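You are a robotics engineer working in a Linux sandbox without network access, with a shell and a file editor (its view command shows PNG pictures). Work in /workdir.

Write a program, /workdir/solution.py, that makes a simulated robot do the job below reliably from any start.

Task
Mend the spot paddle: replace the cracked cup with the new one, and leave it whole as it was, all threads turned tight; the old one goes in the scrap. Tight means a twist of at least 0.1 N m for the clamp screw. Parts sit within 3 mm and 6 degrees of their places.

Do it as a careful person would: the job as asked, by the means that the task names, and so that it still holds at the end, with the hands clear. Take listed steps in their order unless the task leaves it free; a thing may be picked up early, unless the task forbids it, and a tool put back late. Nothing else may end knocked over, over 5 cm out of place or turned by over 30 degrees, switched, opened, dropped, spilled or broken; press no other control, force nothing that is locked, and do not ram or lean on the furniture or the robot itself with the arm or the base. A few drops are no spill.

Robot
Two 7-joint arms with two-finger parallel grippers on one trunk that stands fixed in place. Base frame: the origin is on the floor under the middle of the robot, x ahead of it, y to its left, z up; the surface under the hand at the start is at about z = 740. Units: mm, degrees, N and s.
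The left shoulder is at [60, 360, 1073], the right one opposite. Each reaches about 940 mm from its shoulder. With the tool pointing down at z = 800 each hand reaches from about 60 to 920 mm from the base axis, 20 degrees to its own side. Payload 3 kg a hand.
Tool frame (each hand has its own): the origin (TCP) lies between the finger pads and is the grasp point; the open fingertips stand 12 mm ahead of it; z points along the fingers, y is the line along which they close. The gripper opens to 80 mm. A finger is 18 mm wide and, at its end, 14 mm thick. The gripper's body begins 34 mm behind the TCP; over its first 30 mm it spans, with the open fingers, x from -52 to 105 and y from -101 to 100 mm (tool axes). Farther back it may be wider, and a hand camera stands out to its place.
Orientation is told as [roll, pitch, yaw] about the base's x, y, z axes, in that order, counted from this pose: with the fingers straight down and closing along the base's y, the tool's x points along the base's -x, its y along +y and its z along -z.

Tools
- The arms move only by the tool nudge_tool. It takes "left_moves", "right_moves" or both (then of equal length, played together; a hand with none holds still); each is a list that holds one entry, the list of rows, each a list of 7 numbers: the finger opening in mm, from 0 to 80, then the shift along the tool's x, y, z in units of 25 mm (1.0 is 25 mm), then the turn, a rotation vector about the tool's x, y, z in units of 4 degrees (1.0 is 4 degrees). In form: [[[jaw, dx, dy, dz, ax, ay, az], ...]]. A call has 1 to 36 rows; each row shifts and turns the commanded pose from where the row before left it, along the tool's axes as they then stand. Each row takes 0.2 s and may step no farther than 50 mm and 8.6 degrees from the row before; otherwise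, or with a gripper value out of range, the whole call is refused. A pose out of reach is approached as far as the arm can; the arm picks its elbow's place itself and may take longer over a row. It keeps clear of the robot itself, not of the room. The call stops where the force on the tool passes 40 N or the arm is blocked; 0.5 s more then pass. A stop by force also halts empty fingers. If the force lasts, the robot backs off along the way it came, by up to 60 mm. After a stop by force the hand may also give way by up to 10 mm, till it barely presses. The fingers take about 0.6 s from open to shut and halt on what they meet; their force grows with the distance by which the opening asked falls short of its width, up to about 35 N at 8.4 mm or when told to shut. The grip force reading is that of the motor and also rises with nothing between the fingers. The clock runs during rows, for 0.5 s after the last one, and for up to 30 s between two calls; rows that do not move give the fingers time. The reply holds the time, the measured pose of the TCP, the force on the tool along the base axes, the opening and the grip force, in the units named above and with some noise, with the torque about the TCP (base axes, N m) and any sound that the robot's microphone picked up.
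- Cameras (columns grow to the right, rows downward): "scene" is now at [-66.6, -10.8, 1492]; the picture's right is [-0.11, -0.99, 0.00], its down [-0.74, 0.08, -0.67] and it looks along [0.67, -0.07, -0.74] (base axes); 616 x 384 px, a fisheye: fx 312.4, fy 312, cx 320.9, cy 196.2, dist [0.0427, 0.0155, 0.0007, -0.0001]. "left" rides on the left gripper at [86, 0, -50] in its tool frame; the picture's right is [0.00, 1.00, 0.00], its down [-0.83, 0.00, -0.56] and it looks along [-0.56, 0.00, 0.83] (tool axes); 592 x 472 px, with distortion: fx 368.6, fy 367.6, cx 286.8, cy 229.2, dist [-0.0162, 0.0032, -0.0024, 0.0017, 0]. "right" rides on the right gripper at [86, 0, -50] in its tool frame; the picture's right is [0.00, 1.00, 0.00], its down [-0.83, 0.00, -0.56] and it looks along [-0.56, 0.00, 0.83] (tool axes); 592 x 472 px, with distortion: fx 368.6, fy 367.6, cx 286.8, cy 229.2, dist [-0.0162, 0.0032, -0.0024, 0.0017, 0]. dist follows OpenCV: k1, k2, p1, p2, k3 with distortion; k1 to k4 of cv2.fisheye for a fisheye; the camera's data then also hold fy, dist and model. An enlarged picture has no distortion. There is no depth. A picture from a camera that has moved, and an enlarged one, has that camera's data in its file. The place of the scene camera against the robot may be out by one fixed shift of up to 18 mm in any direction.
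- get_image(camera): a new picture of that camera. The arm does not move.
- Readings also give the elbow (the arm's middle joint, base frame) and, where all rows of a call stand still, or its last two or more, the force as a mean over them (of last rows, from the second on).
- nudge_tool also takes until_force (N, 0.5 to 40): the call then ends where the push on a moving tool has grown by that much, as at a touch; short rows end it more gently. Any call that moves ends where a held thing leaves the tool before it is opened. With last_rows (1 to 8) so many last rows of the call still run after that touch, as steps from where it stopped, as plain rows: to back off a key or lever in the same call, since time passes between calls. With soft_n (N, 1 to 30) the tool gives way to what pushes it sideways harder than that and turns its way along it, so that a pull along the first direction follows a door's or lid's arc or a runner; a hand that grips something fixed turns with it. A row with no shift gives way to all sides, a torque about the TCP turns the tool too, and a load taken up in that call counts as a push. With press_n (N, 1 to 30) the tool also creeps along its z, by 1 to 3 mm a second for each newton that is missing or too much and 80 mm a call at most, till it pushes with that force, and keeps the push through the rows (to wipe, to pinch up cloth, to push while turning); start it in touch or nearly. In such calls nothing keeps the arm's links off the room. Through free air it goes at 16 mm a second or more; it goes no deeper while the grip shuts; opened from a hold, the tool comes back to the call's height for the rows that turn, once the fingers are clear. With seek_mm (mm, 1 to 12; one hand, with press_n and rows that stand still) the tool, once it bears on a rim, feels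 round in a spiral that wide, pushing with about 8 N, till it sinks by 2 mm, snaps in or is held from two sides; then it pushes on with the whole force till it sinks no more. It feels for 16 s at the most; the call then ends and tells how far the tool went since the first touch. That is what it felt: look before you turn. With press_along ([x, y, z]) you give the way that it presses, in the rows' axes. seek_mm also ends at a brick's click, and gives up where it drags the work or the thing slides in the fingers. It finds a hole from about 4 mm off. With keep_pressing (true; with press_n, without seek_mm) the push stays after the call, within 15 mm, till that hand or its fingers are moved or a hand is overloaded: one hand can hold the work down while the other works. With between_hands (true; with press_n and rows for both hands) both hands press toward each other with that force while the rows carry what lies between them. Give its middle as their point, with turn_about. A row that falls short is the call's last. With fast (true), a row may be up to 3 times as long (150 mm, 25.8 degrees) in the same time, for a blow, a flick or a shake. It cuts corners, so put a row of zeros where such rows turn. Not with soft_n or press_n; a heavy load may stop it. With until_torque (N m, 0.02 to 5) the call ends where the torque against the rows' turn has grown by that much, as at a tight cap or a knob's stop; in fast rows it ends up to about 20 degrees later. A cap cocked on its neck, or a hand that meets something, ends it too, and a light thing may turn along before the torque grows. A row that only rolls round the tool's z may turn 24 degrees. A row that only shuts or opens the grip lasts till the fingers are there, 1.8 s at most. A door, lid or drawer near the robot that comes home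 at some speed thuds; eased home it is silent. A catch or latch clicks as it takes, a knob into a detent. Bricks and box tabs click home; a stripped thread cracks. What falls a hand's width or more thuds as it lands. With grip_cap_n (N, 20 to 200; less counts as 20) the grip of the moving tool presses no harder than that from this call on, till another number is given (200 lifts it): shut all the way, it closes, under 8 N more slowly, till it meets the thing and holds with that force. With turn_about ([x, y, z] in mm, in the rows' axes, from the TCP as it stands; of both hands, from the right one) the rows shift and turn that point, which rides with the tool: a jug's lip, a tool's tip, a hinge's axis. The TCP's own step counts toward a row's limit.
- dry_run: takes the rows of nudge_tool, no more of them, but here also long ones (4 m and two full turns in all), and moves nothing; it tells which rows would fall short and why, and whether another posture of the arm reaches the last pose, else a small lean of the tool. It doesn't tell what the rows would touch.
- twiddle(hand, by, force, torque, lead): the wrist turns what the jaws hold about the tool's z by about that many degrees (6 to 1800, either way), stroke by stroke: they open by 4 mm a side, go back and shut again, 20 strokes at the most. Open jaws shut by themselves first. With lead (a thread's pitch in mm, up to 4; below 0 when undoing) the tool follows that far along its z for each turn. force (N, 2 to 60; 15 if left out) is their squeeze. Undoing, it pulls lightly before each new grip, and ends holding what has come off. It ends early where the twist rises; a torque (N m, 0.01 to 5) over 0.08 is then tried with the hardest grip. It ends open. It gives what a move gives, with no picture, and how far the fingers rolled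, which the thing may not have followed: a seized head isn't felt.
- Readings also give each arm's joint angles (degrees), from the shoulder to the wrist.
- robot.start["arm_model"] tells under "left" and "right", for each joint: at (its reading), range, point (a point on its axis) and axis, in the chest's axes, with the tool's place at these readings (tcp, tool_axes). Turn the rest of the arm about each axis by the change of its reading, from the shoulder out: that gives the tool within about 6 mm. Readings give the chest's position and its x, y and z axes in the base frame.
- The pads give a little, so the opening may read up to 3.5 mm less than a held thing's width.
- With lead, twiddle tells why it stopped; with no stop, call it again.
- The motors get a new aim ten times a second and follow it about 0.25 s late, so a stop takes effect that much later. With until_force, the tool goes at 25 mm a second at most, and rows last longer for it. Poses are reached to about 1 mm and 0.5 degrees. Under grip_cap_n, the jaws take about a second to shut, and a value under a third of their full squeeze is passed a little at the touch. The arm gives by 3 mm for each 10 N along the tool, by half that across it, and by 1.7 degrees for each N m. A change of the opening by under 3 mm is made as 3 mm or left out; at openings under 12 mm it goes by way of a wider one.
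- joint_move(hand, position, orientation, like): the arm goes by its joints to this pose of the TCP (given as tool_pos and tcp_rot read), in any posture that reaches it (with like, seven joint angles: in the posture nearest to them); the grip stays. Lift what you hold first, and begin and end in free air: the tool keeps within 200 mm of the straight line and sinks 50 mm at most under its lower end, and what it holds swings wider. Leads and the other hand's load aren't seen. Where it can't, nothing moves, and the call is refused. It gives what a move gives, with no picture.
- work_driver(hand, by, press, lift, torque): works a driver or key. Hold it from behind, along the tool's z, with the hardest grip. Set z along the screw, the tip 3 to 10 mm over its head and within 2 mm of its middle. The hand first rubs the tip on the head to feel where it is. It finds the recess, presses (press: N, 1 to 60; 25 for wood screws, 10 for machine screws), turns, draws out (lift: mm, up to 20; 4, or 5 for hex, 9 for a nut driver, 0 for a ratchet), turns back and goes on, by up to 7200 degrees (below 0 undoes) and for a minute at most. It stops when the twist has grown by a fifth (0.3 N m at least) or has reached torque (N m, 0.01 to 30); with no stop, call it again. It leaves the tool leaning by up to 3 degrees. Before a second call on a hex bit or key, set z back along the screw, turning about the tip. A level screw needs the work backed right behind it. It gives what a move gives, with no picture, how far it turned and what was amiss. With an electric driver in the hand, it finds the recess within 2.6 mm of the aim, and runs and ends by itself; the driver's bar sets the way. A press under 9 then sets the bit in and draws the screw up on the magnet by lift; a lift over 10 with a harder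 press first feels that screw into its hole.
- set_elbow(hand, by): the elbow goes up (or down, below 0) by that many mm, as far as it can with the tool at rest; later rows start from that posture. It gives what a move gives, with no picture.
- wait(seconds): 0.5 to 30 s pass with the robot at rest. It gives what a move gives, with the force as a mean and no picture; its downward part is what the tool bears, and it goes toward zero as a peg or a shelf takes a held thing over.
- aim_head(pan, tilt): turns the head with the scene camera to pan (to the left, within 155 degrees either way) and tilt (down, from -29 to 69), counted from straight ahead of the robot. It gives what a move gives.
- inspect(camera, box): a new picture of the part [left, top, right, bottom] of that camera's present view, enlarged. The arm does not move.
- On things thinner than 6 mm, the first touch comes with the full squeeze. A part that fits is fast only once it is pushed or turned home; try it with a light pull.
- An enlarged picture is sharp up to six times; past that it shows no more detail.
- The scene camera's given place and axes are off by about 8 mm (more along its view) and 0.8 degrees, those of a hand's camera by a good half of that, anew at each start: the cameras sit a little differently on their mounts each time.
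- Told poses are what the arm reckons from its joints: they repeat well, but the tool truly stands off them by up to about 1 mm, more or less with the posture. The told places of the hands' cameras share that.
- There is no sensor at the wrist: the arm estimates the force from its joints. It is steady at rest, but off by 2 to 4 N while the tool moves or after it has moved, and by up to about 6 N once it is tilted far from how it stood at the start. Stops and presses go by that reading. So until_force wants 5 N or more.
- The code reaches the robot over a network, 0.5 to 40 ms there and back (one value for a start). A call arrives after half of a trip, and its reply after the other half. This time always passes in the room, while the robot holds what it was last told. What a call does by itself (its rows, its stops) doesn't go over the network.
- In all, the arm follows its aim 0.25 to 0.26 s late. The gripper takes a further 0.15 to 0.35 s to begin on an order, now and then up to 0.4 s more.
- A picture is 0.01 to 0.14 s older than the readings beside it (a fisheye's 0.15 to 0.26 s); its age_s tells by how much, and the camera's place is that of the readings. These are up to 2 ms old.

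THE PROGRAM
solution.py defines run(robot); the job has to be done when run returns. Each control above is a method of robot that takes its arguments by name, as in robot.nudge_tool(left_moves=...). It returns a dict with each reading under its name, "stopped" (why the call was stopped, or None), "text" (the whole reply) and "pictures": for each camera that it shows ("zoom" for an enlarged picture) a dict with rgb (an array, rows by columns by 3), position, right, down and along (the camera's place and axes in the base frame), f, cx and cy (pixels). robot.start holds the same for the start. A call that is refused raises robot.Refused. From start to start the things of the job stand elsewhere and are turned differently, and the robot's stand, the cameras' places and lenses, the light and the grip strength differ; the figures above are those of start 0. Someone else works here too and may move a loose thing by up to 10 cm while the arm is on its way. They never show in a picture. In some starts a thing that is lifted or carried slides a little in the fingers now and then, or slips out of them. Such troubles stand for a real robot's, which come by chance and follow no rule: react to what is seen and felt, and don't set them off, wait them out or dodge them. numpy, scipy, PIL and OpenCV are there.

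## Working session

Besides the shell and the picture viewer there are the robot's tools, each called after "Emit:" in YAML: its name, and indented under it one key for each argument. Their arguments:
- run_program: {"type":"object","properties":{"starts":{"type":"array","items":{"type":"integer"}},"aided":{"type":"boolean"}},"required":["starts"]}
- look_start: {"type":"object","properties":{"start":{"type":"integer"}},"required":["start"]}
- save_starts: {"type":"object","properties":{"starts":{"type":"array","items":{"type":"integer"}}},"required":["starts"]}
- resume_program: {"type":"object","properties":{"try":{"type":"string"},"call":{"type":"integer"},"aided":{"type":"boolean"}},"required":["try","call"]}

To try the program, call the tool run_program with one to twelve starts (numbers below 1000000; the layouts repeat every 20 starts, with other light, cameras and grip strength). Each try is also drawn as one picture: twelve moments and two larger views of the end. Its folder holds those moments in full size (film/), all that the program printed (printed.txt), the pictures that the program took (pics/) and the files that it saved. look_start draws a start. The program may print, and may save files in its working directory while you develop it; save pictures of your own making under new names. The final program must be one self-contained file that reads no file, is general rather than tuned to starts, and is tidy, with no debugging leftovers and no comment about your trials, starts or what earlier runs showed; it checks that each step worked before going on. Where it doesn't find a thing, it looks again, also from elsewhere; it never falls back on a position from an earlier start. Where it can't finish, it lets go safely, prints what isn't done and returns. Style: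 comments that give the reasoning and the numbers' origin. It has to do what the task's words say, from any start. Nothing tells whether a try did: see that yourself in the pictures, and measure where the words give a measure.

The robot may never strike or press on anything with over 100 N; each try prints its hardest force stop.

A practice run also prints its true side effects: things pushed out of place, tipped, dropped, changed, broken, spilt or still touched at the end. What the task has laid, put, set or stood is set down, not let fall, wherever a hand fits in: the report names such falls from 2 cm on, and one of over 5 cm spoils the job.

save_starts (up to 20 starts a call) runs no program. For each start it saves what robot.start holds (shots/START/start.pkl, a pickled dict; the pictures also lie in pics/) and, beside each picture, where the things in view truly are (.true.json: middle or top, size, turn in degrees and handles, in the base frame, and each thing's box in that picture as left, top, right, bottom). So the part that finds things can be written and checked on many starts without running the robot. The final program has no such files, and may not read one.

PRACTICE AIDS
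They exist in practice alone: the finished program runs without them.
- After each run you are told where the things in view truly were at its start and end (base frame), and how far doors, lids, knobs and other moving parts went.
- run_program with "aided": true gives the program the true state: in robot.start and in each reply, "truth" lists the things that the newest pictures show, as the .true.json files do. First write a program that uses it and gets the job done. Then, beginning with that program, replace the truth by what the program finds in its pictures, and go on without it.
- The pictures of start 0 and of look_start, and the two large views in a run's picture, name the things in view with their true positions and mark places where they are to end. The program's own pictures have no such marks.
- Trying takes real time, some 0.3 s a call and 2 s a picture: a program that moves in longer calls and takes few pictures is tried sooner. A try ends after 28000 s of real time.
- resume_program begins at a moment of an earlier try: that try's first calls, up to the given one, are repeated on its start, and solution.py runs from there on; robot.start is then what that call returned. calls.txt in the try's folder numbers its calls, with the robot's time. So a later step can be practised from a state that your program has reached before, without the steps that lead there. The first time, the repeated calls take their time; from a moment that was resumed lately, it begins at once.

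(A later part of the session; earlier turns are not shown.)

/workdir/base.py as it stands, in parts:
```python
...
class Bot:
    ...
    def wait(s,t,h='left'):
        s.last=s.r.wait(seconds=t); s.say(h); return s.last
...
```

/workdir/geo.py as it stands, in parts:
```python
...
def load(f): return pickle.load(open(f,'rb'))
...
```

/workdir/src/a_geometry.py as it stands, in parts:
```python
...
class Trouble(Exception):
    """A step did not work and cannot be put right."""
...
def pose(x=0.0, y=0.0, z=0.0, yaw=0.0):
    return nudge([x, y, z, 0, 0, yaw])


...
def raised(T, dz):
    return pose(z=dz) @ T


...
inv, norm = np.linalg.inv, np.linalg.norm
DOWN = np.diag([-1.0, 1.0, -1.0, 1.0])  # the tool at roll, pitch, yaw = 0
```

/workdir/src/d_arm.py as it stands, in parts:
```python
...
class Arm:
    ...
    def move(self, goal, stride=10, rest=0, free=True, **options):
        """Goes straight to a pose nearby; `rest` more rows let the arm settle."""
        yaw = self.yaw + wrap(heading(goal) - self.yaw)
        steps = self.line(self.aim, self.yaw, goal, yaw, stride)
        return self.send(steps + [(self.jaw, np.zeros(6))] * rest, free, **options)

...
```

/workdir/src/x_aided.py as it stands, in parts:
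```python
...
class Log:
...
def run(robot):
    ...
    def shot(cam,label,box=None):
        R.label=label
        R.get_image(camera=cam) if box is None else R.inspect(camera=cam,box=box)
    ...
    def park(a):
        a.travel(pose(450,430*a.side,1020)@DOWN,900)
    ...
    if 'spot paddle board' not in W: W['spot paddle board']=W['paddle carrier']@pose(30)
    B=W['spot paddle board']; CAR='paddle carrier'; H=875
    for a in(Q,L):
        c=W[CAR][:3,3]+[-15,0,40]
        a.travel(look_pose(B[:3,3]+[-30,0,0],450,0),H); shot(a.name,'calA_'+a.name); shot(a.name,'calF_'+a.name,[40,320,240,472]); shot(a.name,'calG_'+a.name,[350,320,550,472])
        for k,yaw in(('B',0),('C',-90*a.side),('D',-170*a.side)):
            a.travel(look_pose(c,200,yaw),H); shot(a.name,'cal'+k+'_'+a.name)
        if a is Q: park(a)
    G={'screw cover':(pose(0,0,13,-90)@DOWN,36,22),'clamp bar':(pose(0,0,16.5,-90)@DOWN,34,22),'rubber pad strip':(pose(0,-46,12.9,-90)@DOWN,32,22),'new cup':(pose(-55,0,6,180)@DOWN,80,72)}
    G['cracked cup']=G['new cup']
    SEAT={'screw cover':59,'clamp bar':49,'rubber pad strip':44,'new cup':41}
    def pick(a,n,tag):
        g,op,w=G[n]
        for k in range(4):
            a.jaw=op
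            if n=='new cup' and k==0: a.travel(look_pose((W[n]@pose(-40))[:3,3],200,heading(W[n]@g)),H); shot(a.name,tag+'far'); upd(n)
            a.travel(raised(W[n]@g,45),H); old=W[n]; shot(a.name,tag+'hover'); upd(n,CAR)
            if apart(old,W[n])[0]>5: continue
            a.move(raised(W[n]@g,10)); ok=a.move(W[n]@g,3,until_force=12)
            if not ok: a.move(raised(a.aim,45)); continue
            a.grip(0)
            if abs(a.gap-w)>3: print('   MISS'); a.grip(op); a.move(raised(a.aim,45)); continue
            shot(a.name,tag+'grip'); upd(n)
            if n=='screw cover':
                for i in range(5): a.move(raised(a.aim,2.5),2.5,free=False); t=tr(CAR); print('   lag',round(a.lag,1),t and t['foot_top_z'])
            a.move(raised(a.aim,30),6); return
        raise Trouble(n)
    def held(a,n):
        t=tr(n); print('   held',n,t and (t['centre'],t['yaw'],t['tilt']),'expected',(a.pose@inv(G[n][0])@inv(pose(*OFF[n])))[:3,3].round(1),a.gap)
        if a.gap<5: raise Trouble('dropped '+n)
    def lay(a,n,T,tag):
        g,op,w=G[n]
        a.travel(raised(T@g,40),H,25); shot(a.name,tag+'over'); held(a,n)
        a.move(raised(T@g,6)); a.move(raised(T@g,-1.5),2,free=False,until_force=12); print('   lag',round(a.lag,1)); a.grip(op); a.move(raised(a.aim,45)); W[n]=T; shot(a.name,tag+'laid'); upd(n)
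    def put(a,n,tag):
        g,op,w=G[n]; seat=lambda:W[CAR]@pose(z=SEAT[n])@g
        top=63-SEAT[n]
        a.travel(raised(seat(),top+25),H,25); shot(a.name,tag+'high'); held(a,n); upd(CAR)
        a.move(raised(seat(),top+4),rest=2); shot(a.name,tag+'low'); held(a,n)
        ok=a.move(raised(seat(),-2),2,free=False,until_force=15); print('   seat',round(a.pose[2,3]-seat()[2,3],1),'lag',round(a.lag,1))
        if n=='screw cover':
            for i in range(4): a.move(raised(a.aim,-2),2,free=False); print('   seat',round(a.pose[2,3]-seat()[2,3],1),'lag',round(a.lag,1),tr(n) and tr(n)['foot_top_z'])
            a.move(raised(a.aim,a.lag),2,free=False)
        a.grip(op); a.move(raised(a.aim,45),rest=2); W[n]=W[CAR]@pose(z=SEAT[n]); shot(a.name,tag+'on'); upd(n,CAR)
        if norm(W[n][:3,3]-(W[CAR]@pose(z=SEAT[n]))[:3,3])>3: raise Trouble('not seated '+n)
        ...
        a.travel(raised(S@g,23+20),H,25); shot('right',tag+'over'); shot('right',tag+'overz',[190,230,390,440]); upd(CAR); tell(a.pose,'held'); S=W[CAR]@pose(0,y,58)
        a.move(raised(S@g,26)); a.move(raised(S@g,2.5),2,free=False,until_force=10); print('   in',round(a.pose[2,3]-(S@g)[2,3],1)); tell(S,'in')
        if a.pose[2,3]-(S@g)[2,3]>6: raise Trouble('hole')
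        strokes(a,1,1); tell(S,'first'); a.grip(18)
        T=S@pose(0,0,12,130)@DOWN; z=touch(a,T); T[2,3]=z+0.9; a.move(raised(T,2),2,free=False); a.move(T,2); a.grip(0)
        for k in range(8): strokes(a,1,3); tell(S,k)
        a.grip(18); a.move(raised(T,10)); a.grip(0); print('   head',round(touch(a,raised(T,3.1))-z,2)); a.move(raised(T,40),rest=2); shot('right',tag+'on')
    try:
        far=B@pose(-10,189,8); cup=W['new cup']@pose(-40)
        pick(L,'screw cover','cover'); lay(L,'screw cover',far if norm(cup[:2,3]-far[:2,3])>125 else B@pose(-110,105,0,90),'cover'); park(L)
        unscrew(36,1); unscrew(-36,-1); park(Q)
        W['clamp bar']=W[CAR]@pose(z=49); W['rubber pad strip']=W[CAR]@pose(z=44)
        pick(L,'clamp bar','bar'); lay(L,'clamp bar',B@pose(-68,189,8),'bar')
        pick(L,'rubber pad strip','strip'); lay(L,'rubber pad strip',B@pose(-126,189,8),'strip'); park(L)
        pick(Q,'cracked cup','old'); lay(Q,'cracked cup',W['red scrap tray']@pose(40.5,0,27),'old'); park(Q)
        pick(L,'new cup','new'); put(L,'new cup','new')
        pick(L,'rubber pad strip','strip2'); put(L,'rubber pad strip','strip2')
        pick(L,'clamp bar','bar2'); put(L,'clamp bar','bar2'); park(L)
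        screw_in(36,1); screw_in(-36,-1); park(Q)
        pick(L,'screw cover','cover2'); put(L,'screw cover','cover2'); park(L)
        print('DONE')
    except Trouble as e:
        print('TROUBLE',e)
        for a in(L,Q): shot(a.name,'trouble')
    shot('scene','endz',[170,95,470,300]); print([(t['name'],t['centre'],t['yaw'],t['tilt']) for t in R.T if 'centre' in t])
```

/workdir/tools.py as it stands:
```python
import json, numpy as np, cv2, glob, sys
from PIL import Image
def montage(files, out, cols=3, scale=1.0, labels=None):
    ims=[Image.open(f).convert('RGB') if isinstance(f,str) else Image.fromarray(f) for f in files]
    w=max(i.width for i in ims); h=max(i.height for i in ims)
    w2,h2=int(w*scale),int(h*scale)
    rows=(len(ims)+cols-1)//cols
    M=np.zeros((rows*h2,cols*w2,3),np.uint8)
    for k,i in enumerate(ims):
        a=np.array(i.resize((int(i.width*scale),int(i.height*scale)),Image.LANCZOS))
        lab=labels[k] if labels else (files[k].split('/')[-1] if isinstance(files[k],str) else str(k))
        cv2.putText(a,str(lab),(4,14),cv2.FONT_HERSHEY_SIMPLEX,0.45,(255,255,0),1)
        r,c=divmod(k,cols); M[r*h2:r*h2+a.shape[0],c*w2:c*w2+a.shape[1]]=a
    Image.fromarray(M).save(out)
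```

```bash
cd /workdir/runs/023_start100; cut -c1-170 printed.txt | sed -n '20,48p'; echo ...;  grep -n "cover" printed.txt | tail -12 | cut -c1-60; cut -c1-170 printed.txt | tail -48 | head -22
```

```text
  28 46.4 l [454.0, 50.2, 864.8] [0.0, -0.2, -90.2] F[1.2, 0.7, 0.6] gap 35.9 0.0 el1361 j7 -43.4  
   T screw cover [455.0, 50.0, 813.0] -90.0 0
   T paddle carrier [427.0, 50.0, 780.0] -90.0 0
  30 47.8 l [454.5, 50.3, 830.2] [-0.1, -0.2, -90.2] F[1.3, -0.6, 1.8] gap 35.9 0.1 el1345 j7 -39.9  
  31 49.1 l [455.7, 50.0, 820.1] [0.0, -0.2, -90.1] F[1.0, -0.4, 0.8] gap 35.9 0.1 el1340 j7 -39.0  
  32 50.3 l [454.2, 50.0, 820.1] [-0.1, 0.4, -90.2] F[-2.3, 0.6, 0.7] gap 21.3 35.7 el1340 j7 -38.5  
   T screw cover [455.0, 50.0, 813.0] -90.0 0
  34 51.3 l [454.2, 50.0, 820.1] [-0.1, 0.3, -90.2] F[-1.0, -0.6, -4.9] gap 21.3 35.8 el1340 j7 -38.5  
   lag -2.5 [748.0, 811.0]
  35 52.2 l [454.2, 50.1, 820.1] [-0.2, 0.3, -90.2] F[0.7, -2.4, -13.2] gap 21.3 35.8 el1340 j7 -38.5  
   lag -5.0 [748.0, 811.0]
  36 53.2 l [456.1, 49.5, 827.2] [0.0, 0.2, -90.1] F[-0.3, -0.3, 0.3] gap 21.3 36.2 el1343 j7 -39.1  {'heard': 'pop'}
   lag -0.4 [748.0, 811.0]
  37 54.1 l [455.9, 49.7, 829.3] [0.0, 0.3, -90.2] F[-0.1, -0.4, 0.4] gap 21.3 36.3 el1345 j7 -39.3  
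   lag -0.8 [748.0, 811.0]
  38 55.0 l [455.7, 49.5, 831.9] [0.0, 0.3, -90.1] F[0.4, -0.5, 0.3] gap 21.3 35.8 el1346 j7 -39.6  
   lag -0.7 [748.0, 811.0]
  39 56.8 l [455.7, 50.0, 862.5] [0.0, 0.3, -90.1] F[1.2, 0.0, -0.2] gap 21.3 35.7 el1359 j7 -42.6  
  40 61.1 l [375.0, 155.1, 800.9] [0.1, 0.2, 0.1] F[0.8, 0.5, -0.5] gap 21.3 36.2 el1369 j7 43.9  
   held screw cover ([376.0, 155.0, 794.0], 0.0, 0) expected [375.  155.1 793.9] 21.3
  42 62.5 l [374.4, 155.7, 766.6] [0.0, -0.2, 0.1] F[0.7, 0.0, 0.2] gap 21.3 35.7 el1348 j7 53.2  
  43 64.0 l [375.7, 154.6, 765.1] [-0.6, -0.3, -0.1] F[0.0, 1.1, 2.0] gap 21.3 36.0 el1346 j7 52.8 stopped in row 4 (left hand): the force on the tool changed by as much 
   lag 0.0
  44 65.1 l [375.4, 154.5, 765.1] [-0.5, -0.1, 0.1] F[-0.9, 1.8, 4.3] gap 36.4 0.0 el1346 j7 52.6  
  45 66.7 l [374.6, 154.5, 808.4] [0.0, 0.0, 0.1] F[0.6, 0.5, -1.0] gap 36.4 0.3 el1373 j7 43.9  
   T screw cover [376.0, 155.0, 754.0] 0.0 0
  47 70.7 l [449.3, 428.8, 1020.7] [0.2, 0.1, 0.0] F[1.4, -1.1, 0.1] gap 36.4 0.1 el1396 j7 -9.5  
  48 76.2 r [454.8, 86.4, 856.9] [0.0, -0.1, 90.1] F[0.6, -0.6, -0.6] gap 18.2 0.1 el1292 j7 -66.5  
   T paddle carrier [427.0, 50.0, 780.0] -90.0 0
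...
7:   T screw cover [455.0, 50.0, 813.0] -90.0 0
21:   T screw cover [455.0, 50.0, 813.0] -90.0 0
26:   T screw cover [455.0, 50.0, 813.0] -90.0 0
39:   held screw cover ([376.0, 155.0, 794.0], 0.0, 0) expec
45:   T screw cover [376.0, 155.0, 754.0] 0.0 0
324:   T screw cover [376.0, 154.0, 754.0] 0.0 0
330:   T screw cover [376.0, 154.0, 754.0] 0.0 0
335:   T screw cover [376.0, 153.0, 754.0] 0.0 1
348:   held screw cover ([454.0, 51.0, 837.0], -90.0, 2) exp
351:   held screw cover ([455.0, 51.0, 817.0], -90.0, 2) exp
365:   T screw cover [454.0, 50.0, 813.0] -90.0 0
369:[('new cup', [413.0, 50.0, 783.0], -90.0, 0), ('rubber p
  261 648.4 r [450.9, -429.7, 1020.9] [0.0, 0.1, -0.1] F[0.8, 0.0, -0.5] gap 0.0 26.4 el1360 j7 -34.8  
  262 652.5 l [376.2, 156.1, 805.4] [0.1, -0.2, -0.3] F[1.3, -1.8, 1.1] gap 36.9 0.0 el1364 j7 62.6  
   T screw cover [376.0, 154.0, 754.0] 0.0 0
   T paddle carrier [426.0, 50.0, 780.0] -90.0 0
  264 653.9 l [376.2, 154.6, 770.8] [0.1, -0.3, -0.2] F[2.1, -0.5, -0.1] gap 36.9 0.1 el1340 j7 74.5  
  265 655.2 l [375.8, 154.4, 765.6] [-0.1, -0.3, -0.2] F[1.6, 0.6, -1.2] gap 36.9 0.1 el1336 j7 75.9 stopped in row 4 (left hand): the force on the tool changed by as muc
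  266 656.8 l [376.5, 154.4, 810.7] [0.1, -0.3, -0.3] F[0.1, 0.4, 0.0] gap 36.9 0.2 el1367 j7 60.1  
  267 659.7 l [376.1, 153.5, 806.1] [0.1, 0.1, 0.1] F[1.8, 1.4, 0.7] gap 36.9 0.1 el1364 j7 61.1  
   T screw cover [376.0, 154.0, 754.0] 0.0 0
   T paddle carrier [426.0, 50.0, 780.0] -90.0 0
  269 661.1 l [375.7, 153.8, 771.4] [0.1, 0.1, 0.1] F[1.3, -0.8, -0.1] gap 36.9 0.0 el1341 j7 72.5  
  270 662.4 l [376.3, 153.2, 764.4] [-1.0, -0.2, -0.1] F[-0.6, -0.9, 9.1] gap 36.9 0.1 el1336 j7 74.9  
  271 663.6 l [376.5, 153.2, 764.3] [-1.0, -0.2, -0.3] F[-0.8, -0.2, 8.8] gap 21.3 36.1 el1335 j7 74.5  
   T screw cover [376.0, 153.0, 754.0] 0.0 1
  273 664.6 l [376.0, 153.5, 765.0] [-0.5, 0.0, -0.1] F[1.8, -0.8, 5.0] gap 21.3 36.1 el1336 j7 74.2  
   lag -0.2 [748.0, 811.0]
  274 665.5 l [376.1, 154.2, 765.6] [-0.1, 0.2, -0.2] F[1.1, 0.4, 1.5] gap 21.3 36.1 el1337 j7 73.6  
   lag -2.1 [748.0, 811.0]
  275 666.5 l [376.3, 154.1, 767.8] [0.1, 0.2, -0.1] F[1.3, -0.9, -0.1] gap 21.3 36.3 el1339 j7 73.0  
   lag -2.4 [748.0, 811.0]
  276 667.4 l [376.0, 154.1, 770.6] [0.1, 0.2, -0.1] F[1.0, -0.3, -1.0] gap 21.3 36.0 el1341 j7 72.1  
   lag -2.1 [748.0, 811.0]
```

```bash
cd /workdir/runs; for d in 006_*; do echo $d $(stat -c '%y' $d/solution.py | cut -c12-19) $(stat -c '%y' $d/printed.txt | cut -c12-19) $(tail -1 $d/calls.txt); done; nproc; free -m
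```

```text
006_start1 15:30:21 15:33:55 86 104.5 s nudge_tool
006_start10 15:30:41 15:30:42
006_start2 15:29:59 15:33:20 86 106.1 s nudge_tool
006_start3 15:30:20 15:30:20
006_start4 15:30:43 15:33:55 86 107.3 s nudge_tool
006_start5 15:30:21 15:34:03 86 110.5 s nudge_tool
006_start6 15:29:59 15:33:09 86 104.6 s nudge_tool
006_start7 15:29:59 15:33:04 86 106.6 s nudge_tool
006_start8 15:29:58 15:33:21 86 104.9 s nudge_tool
006_start9 15:30:22 15:33:51 86 107.9 s nudge_tool
2
               total        used        free      shared  buff/cache   available
Mem:            3984         298        3702          13         203        3686
Swap:              0           0           0tail: cannot open '006_start10/calls.txt' for reading: No such file or directory
tail: cannot open '006_start3/calls.txt' for reading: No such file or directory
```

```bash
cd /workdir; cat > show.py <<'E'
import sys,glob,pickle,io,numpy as np
from PIL import Image
from tools import montage
def rd(f):
    d=pickle.load(open(f,'rb')); d['pic']['rgb']=np.array(Image.open(io.BytesIO(d['pic']['rgb']))); return d
if __name__=='__main__':
    out=sys.argv[1]; cols=int(sys.argv[2]); sc=float(sys.argv[3]); fs=sys.argv[4:]
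    montage([rd(f)['pic']['rgb'] for f in fs],out,cols,sc,[f.replace('runs/','') for f in fs])
E
r=runs/023_start100; python3 show.py tmp/a.png 4 0.7 $r/00[3-8]* $r/01[5-9]* $r/02[0-2]* $r/02[78]*;  python3 show.py tmp/b.png 4 0.7 $r/029* $r/03[0-9]* $r/04[0-4]*;  python3 show.py tmp/c.png 4 0.7 $r/04[5-9]* $r/05[0-8]* $r/06[67]*
```

```text
(no output)
```

View /workdir/tmp/a.png

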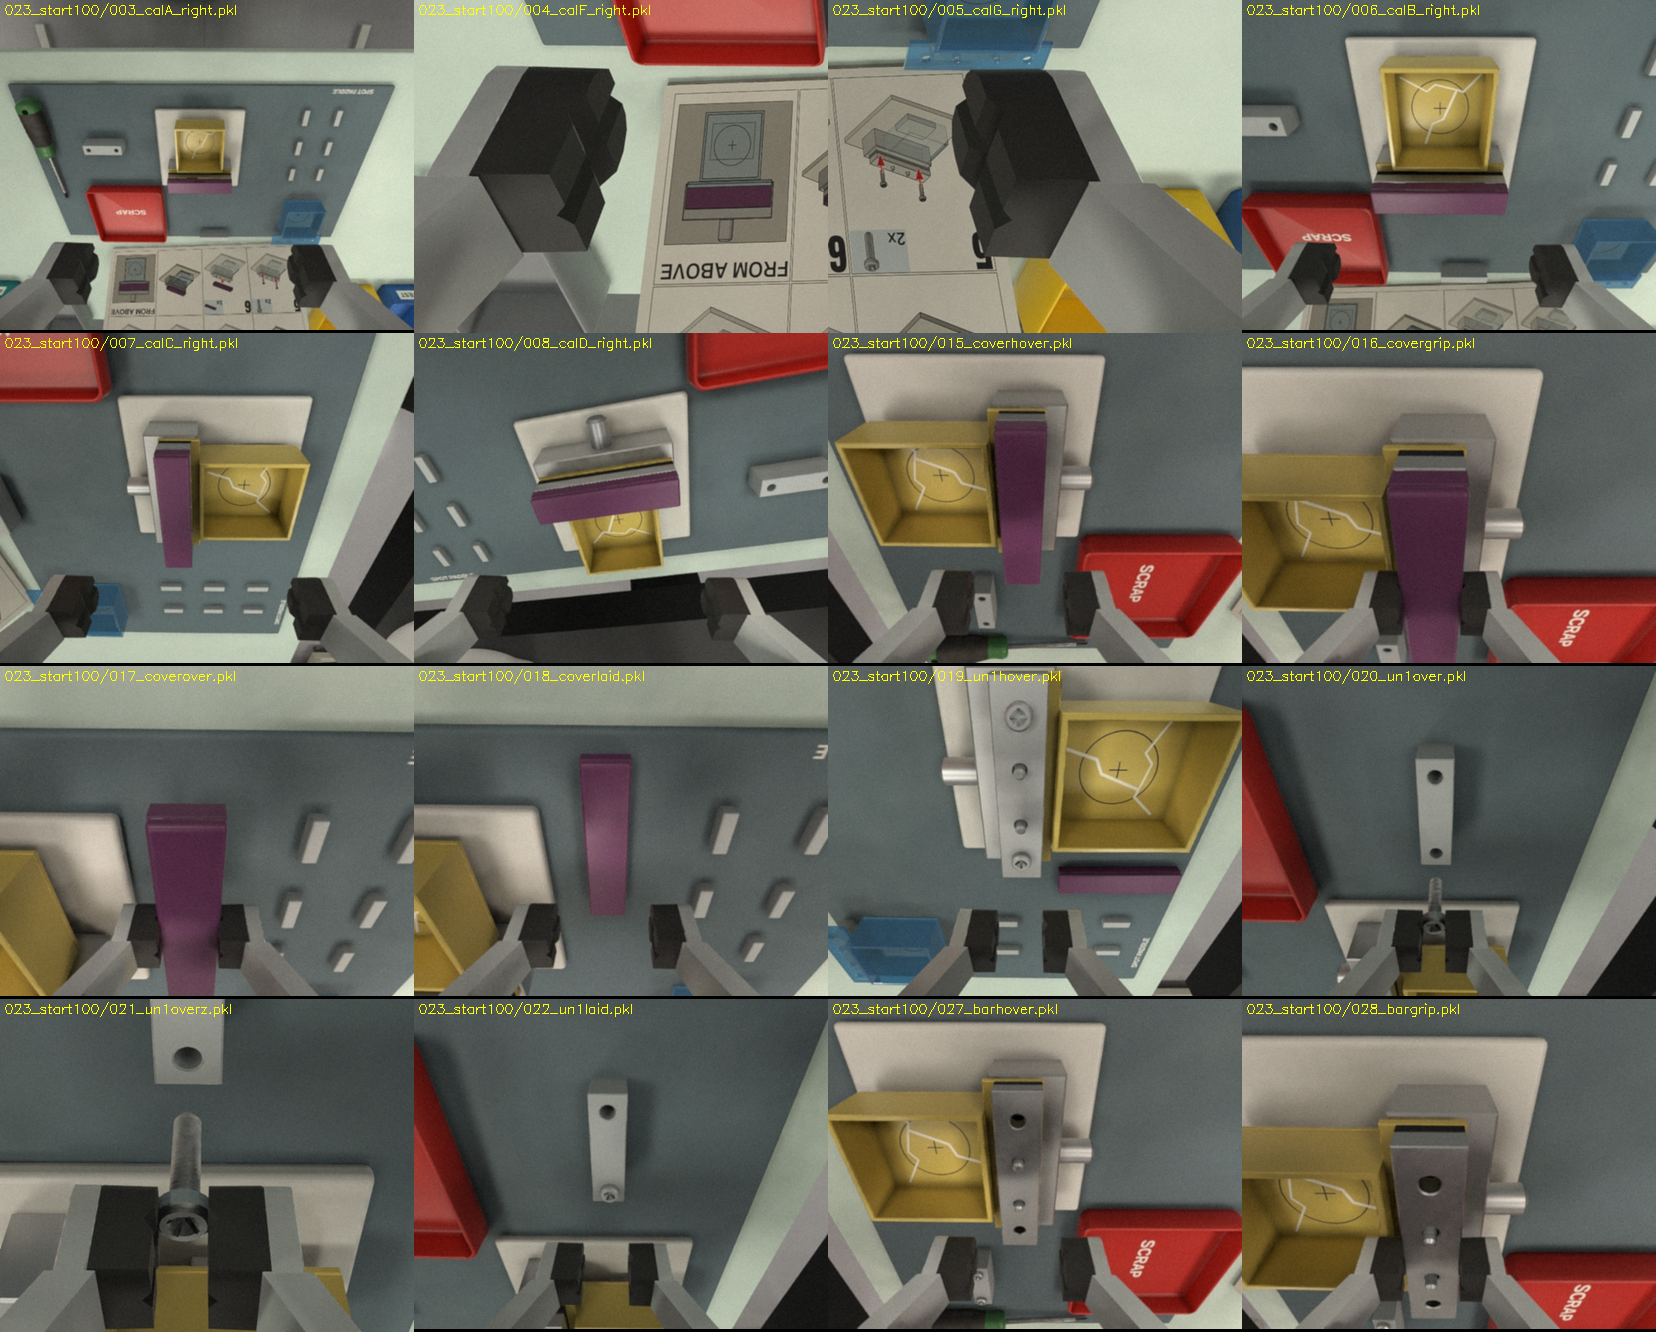

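View /workdir/tmp/b.png

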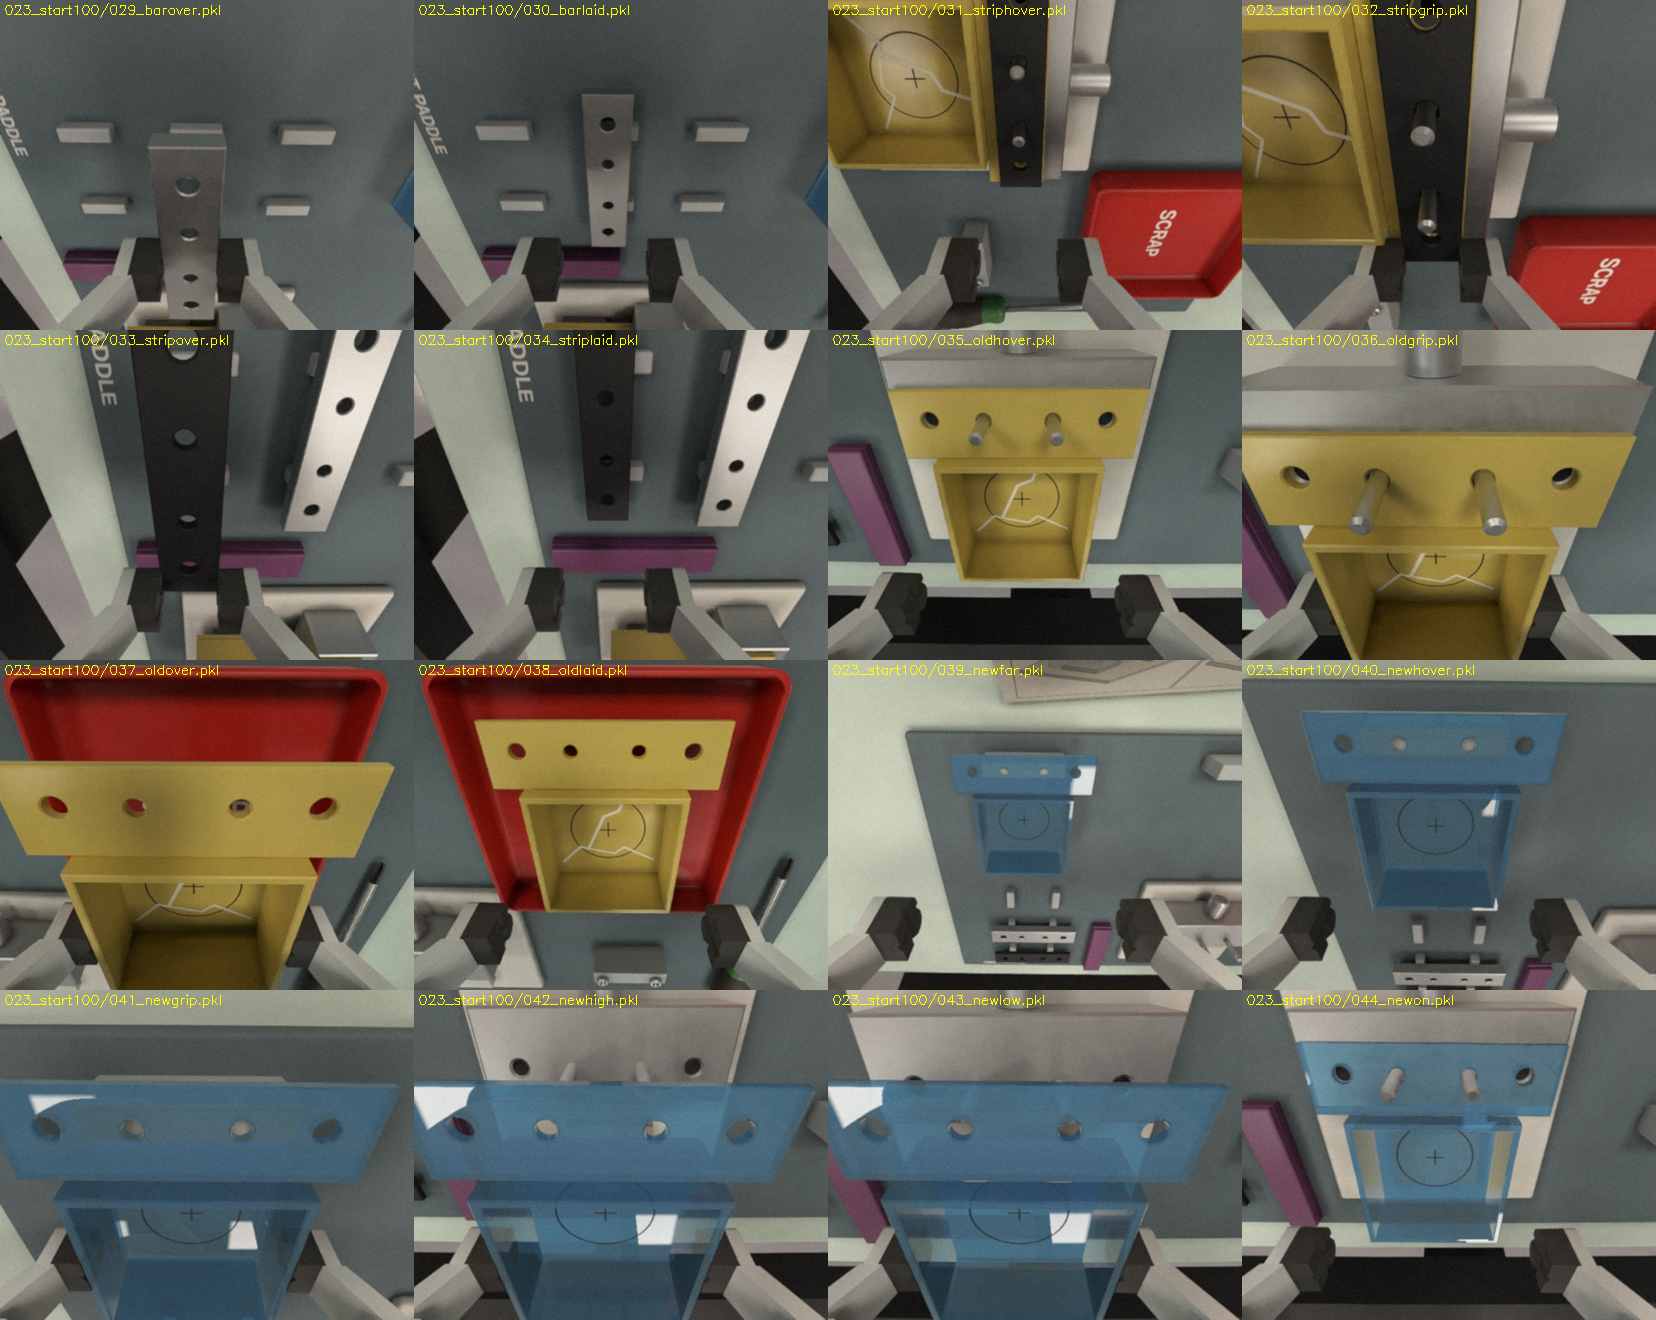

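View /workdir/tmp/c.png

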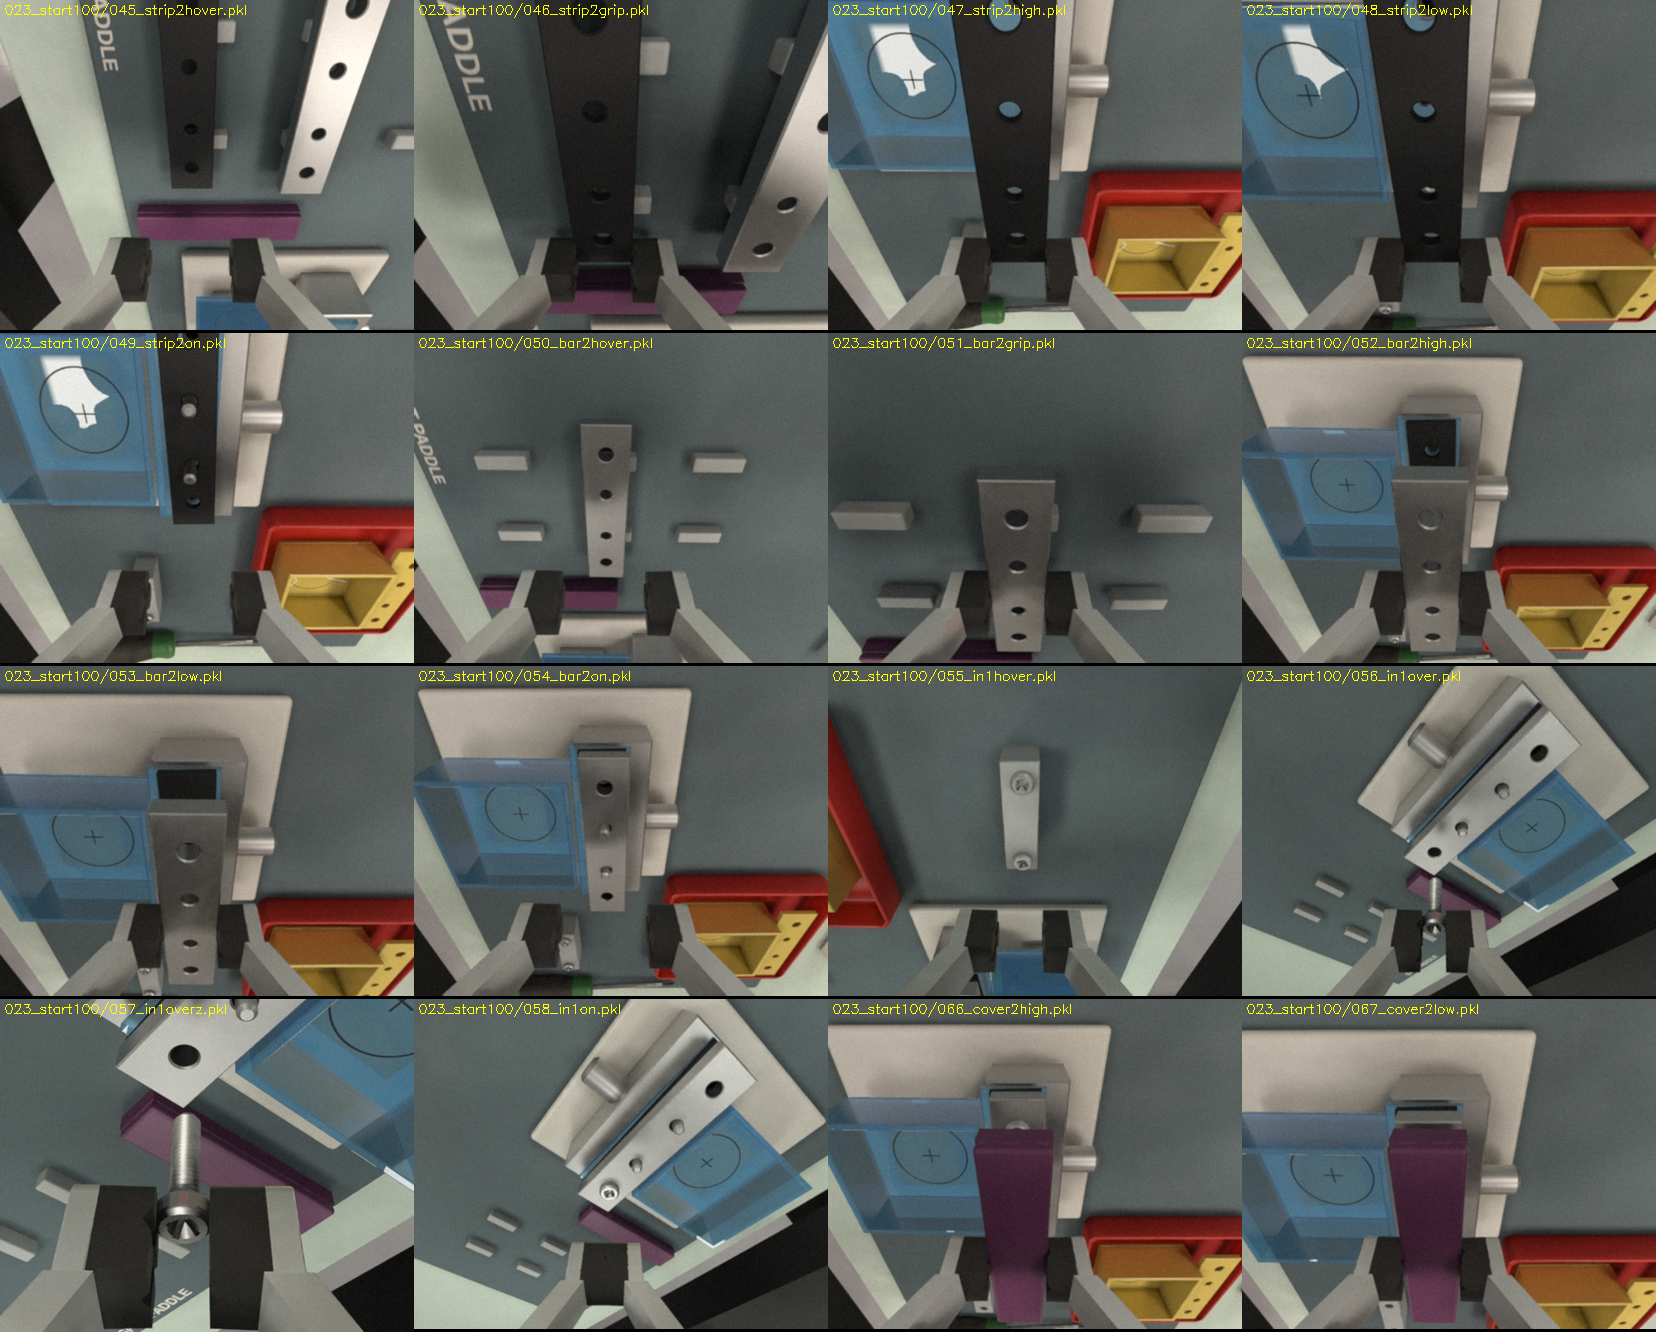

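```bash
cd /workdir; python3 - <<'E'
s=open('src/x_aided.py').read()
s=s.replace("B@pose(-110,105,0,90)","B@pose(-110,117,0,90)").replace("pose(-10,189,8)","pose(-7,189,8)").replace("pose(-68,189,8)","pose(-65,189,8)").replace("pose(-126,189,8)","pose(-123,189,8)")
s=s.replace("(pose(0,0,13,-90)@DOWN,36,22)","(pose(0,0,14,-90)@DOWN,36,22)")
s=s.replace("""'strip'); park(L)
""","""'strip'); park(L); R.wait(seconds=.5); shot('scene','midz',[170,95,470,300])
""")
s=s.replace("""            for i in range(4): a.move(raised(a.aim,-2)""","""            for i in range(3): a.move(raised(a.aim,-2)""")
s=s.replace("""                for i in range(5): a.move(raised(a.aim,2.5)""","""                for i in range(5*(tag=='cover')): a.move(raised(a.aim,2.5)""")
s=s.replace("""        if a.gap<5: raise Trouble('dropped '+n)""","""        if a.gap<5: raise Trouble('dropped '+n)
        if t:
            e=t['centre']-(a.pose@inv(G[n][0])@inv(pose(*OFF[n])))[:3,3]
            if norm(e)>2 or t['tilt']>1: print('   SLID',n,e.round(1),t['tilt'])""")
s=s.replace("""        for a in(L,Q): shot(a.name,'trouble')
""","""        for a in(L,Q): shot(a.name,'trouble'); a.move(raised(a.aim,60),rest=2); shot(a.name,'trouble2'); park(a)
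""")
open('src/x_aided.py','w').write(s)
E
cd src; cat a_geometry.py d_arm.py x_aided.py > ../solution.py; python3 -m py_compile ../solution.py
```

```text
(no output)
```

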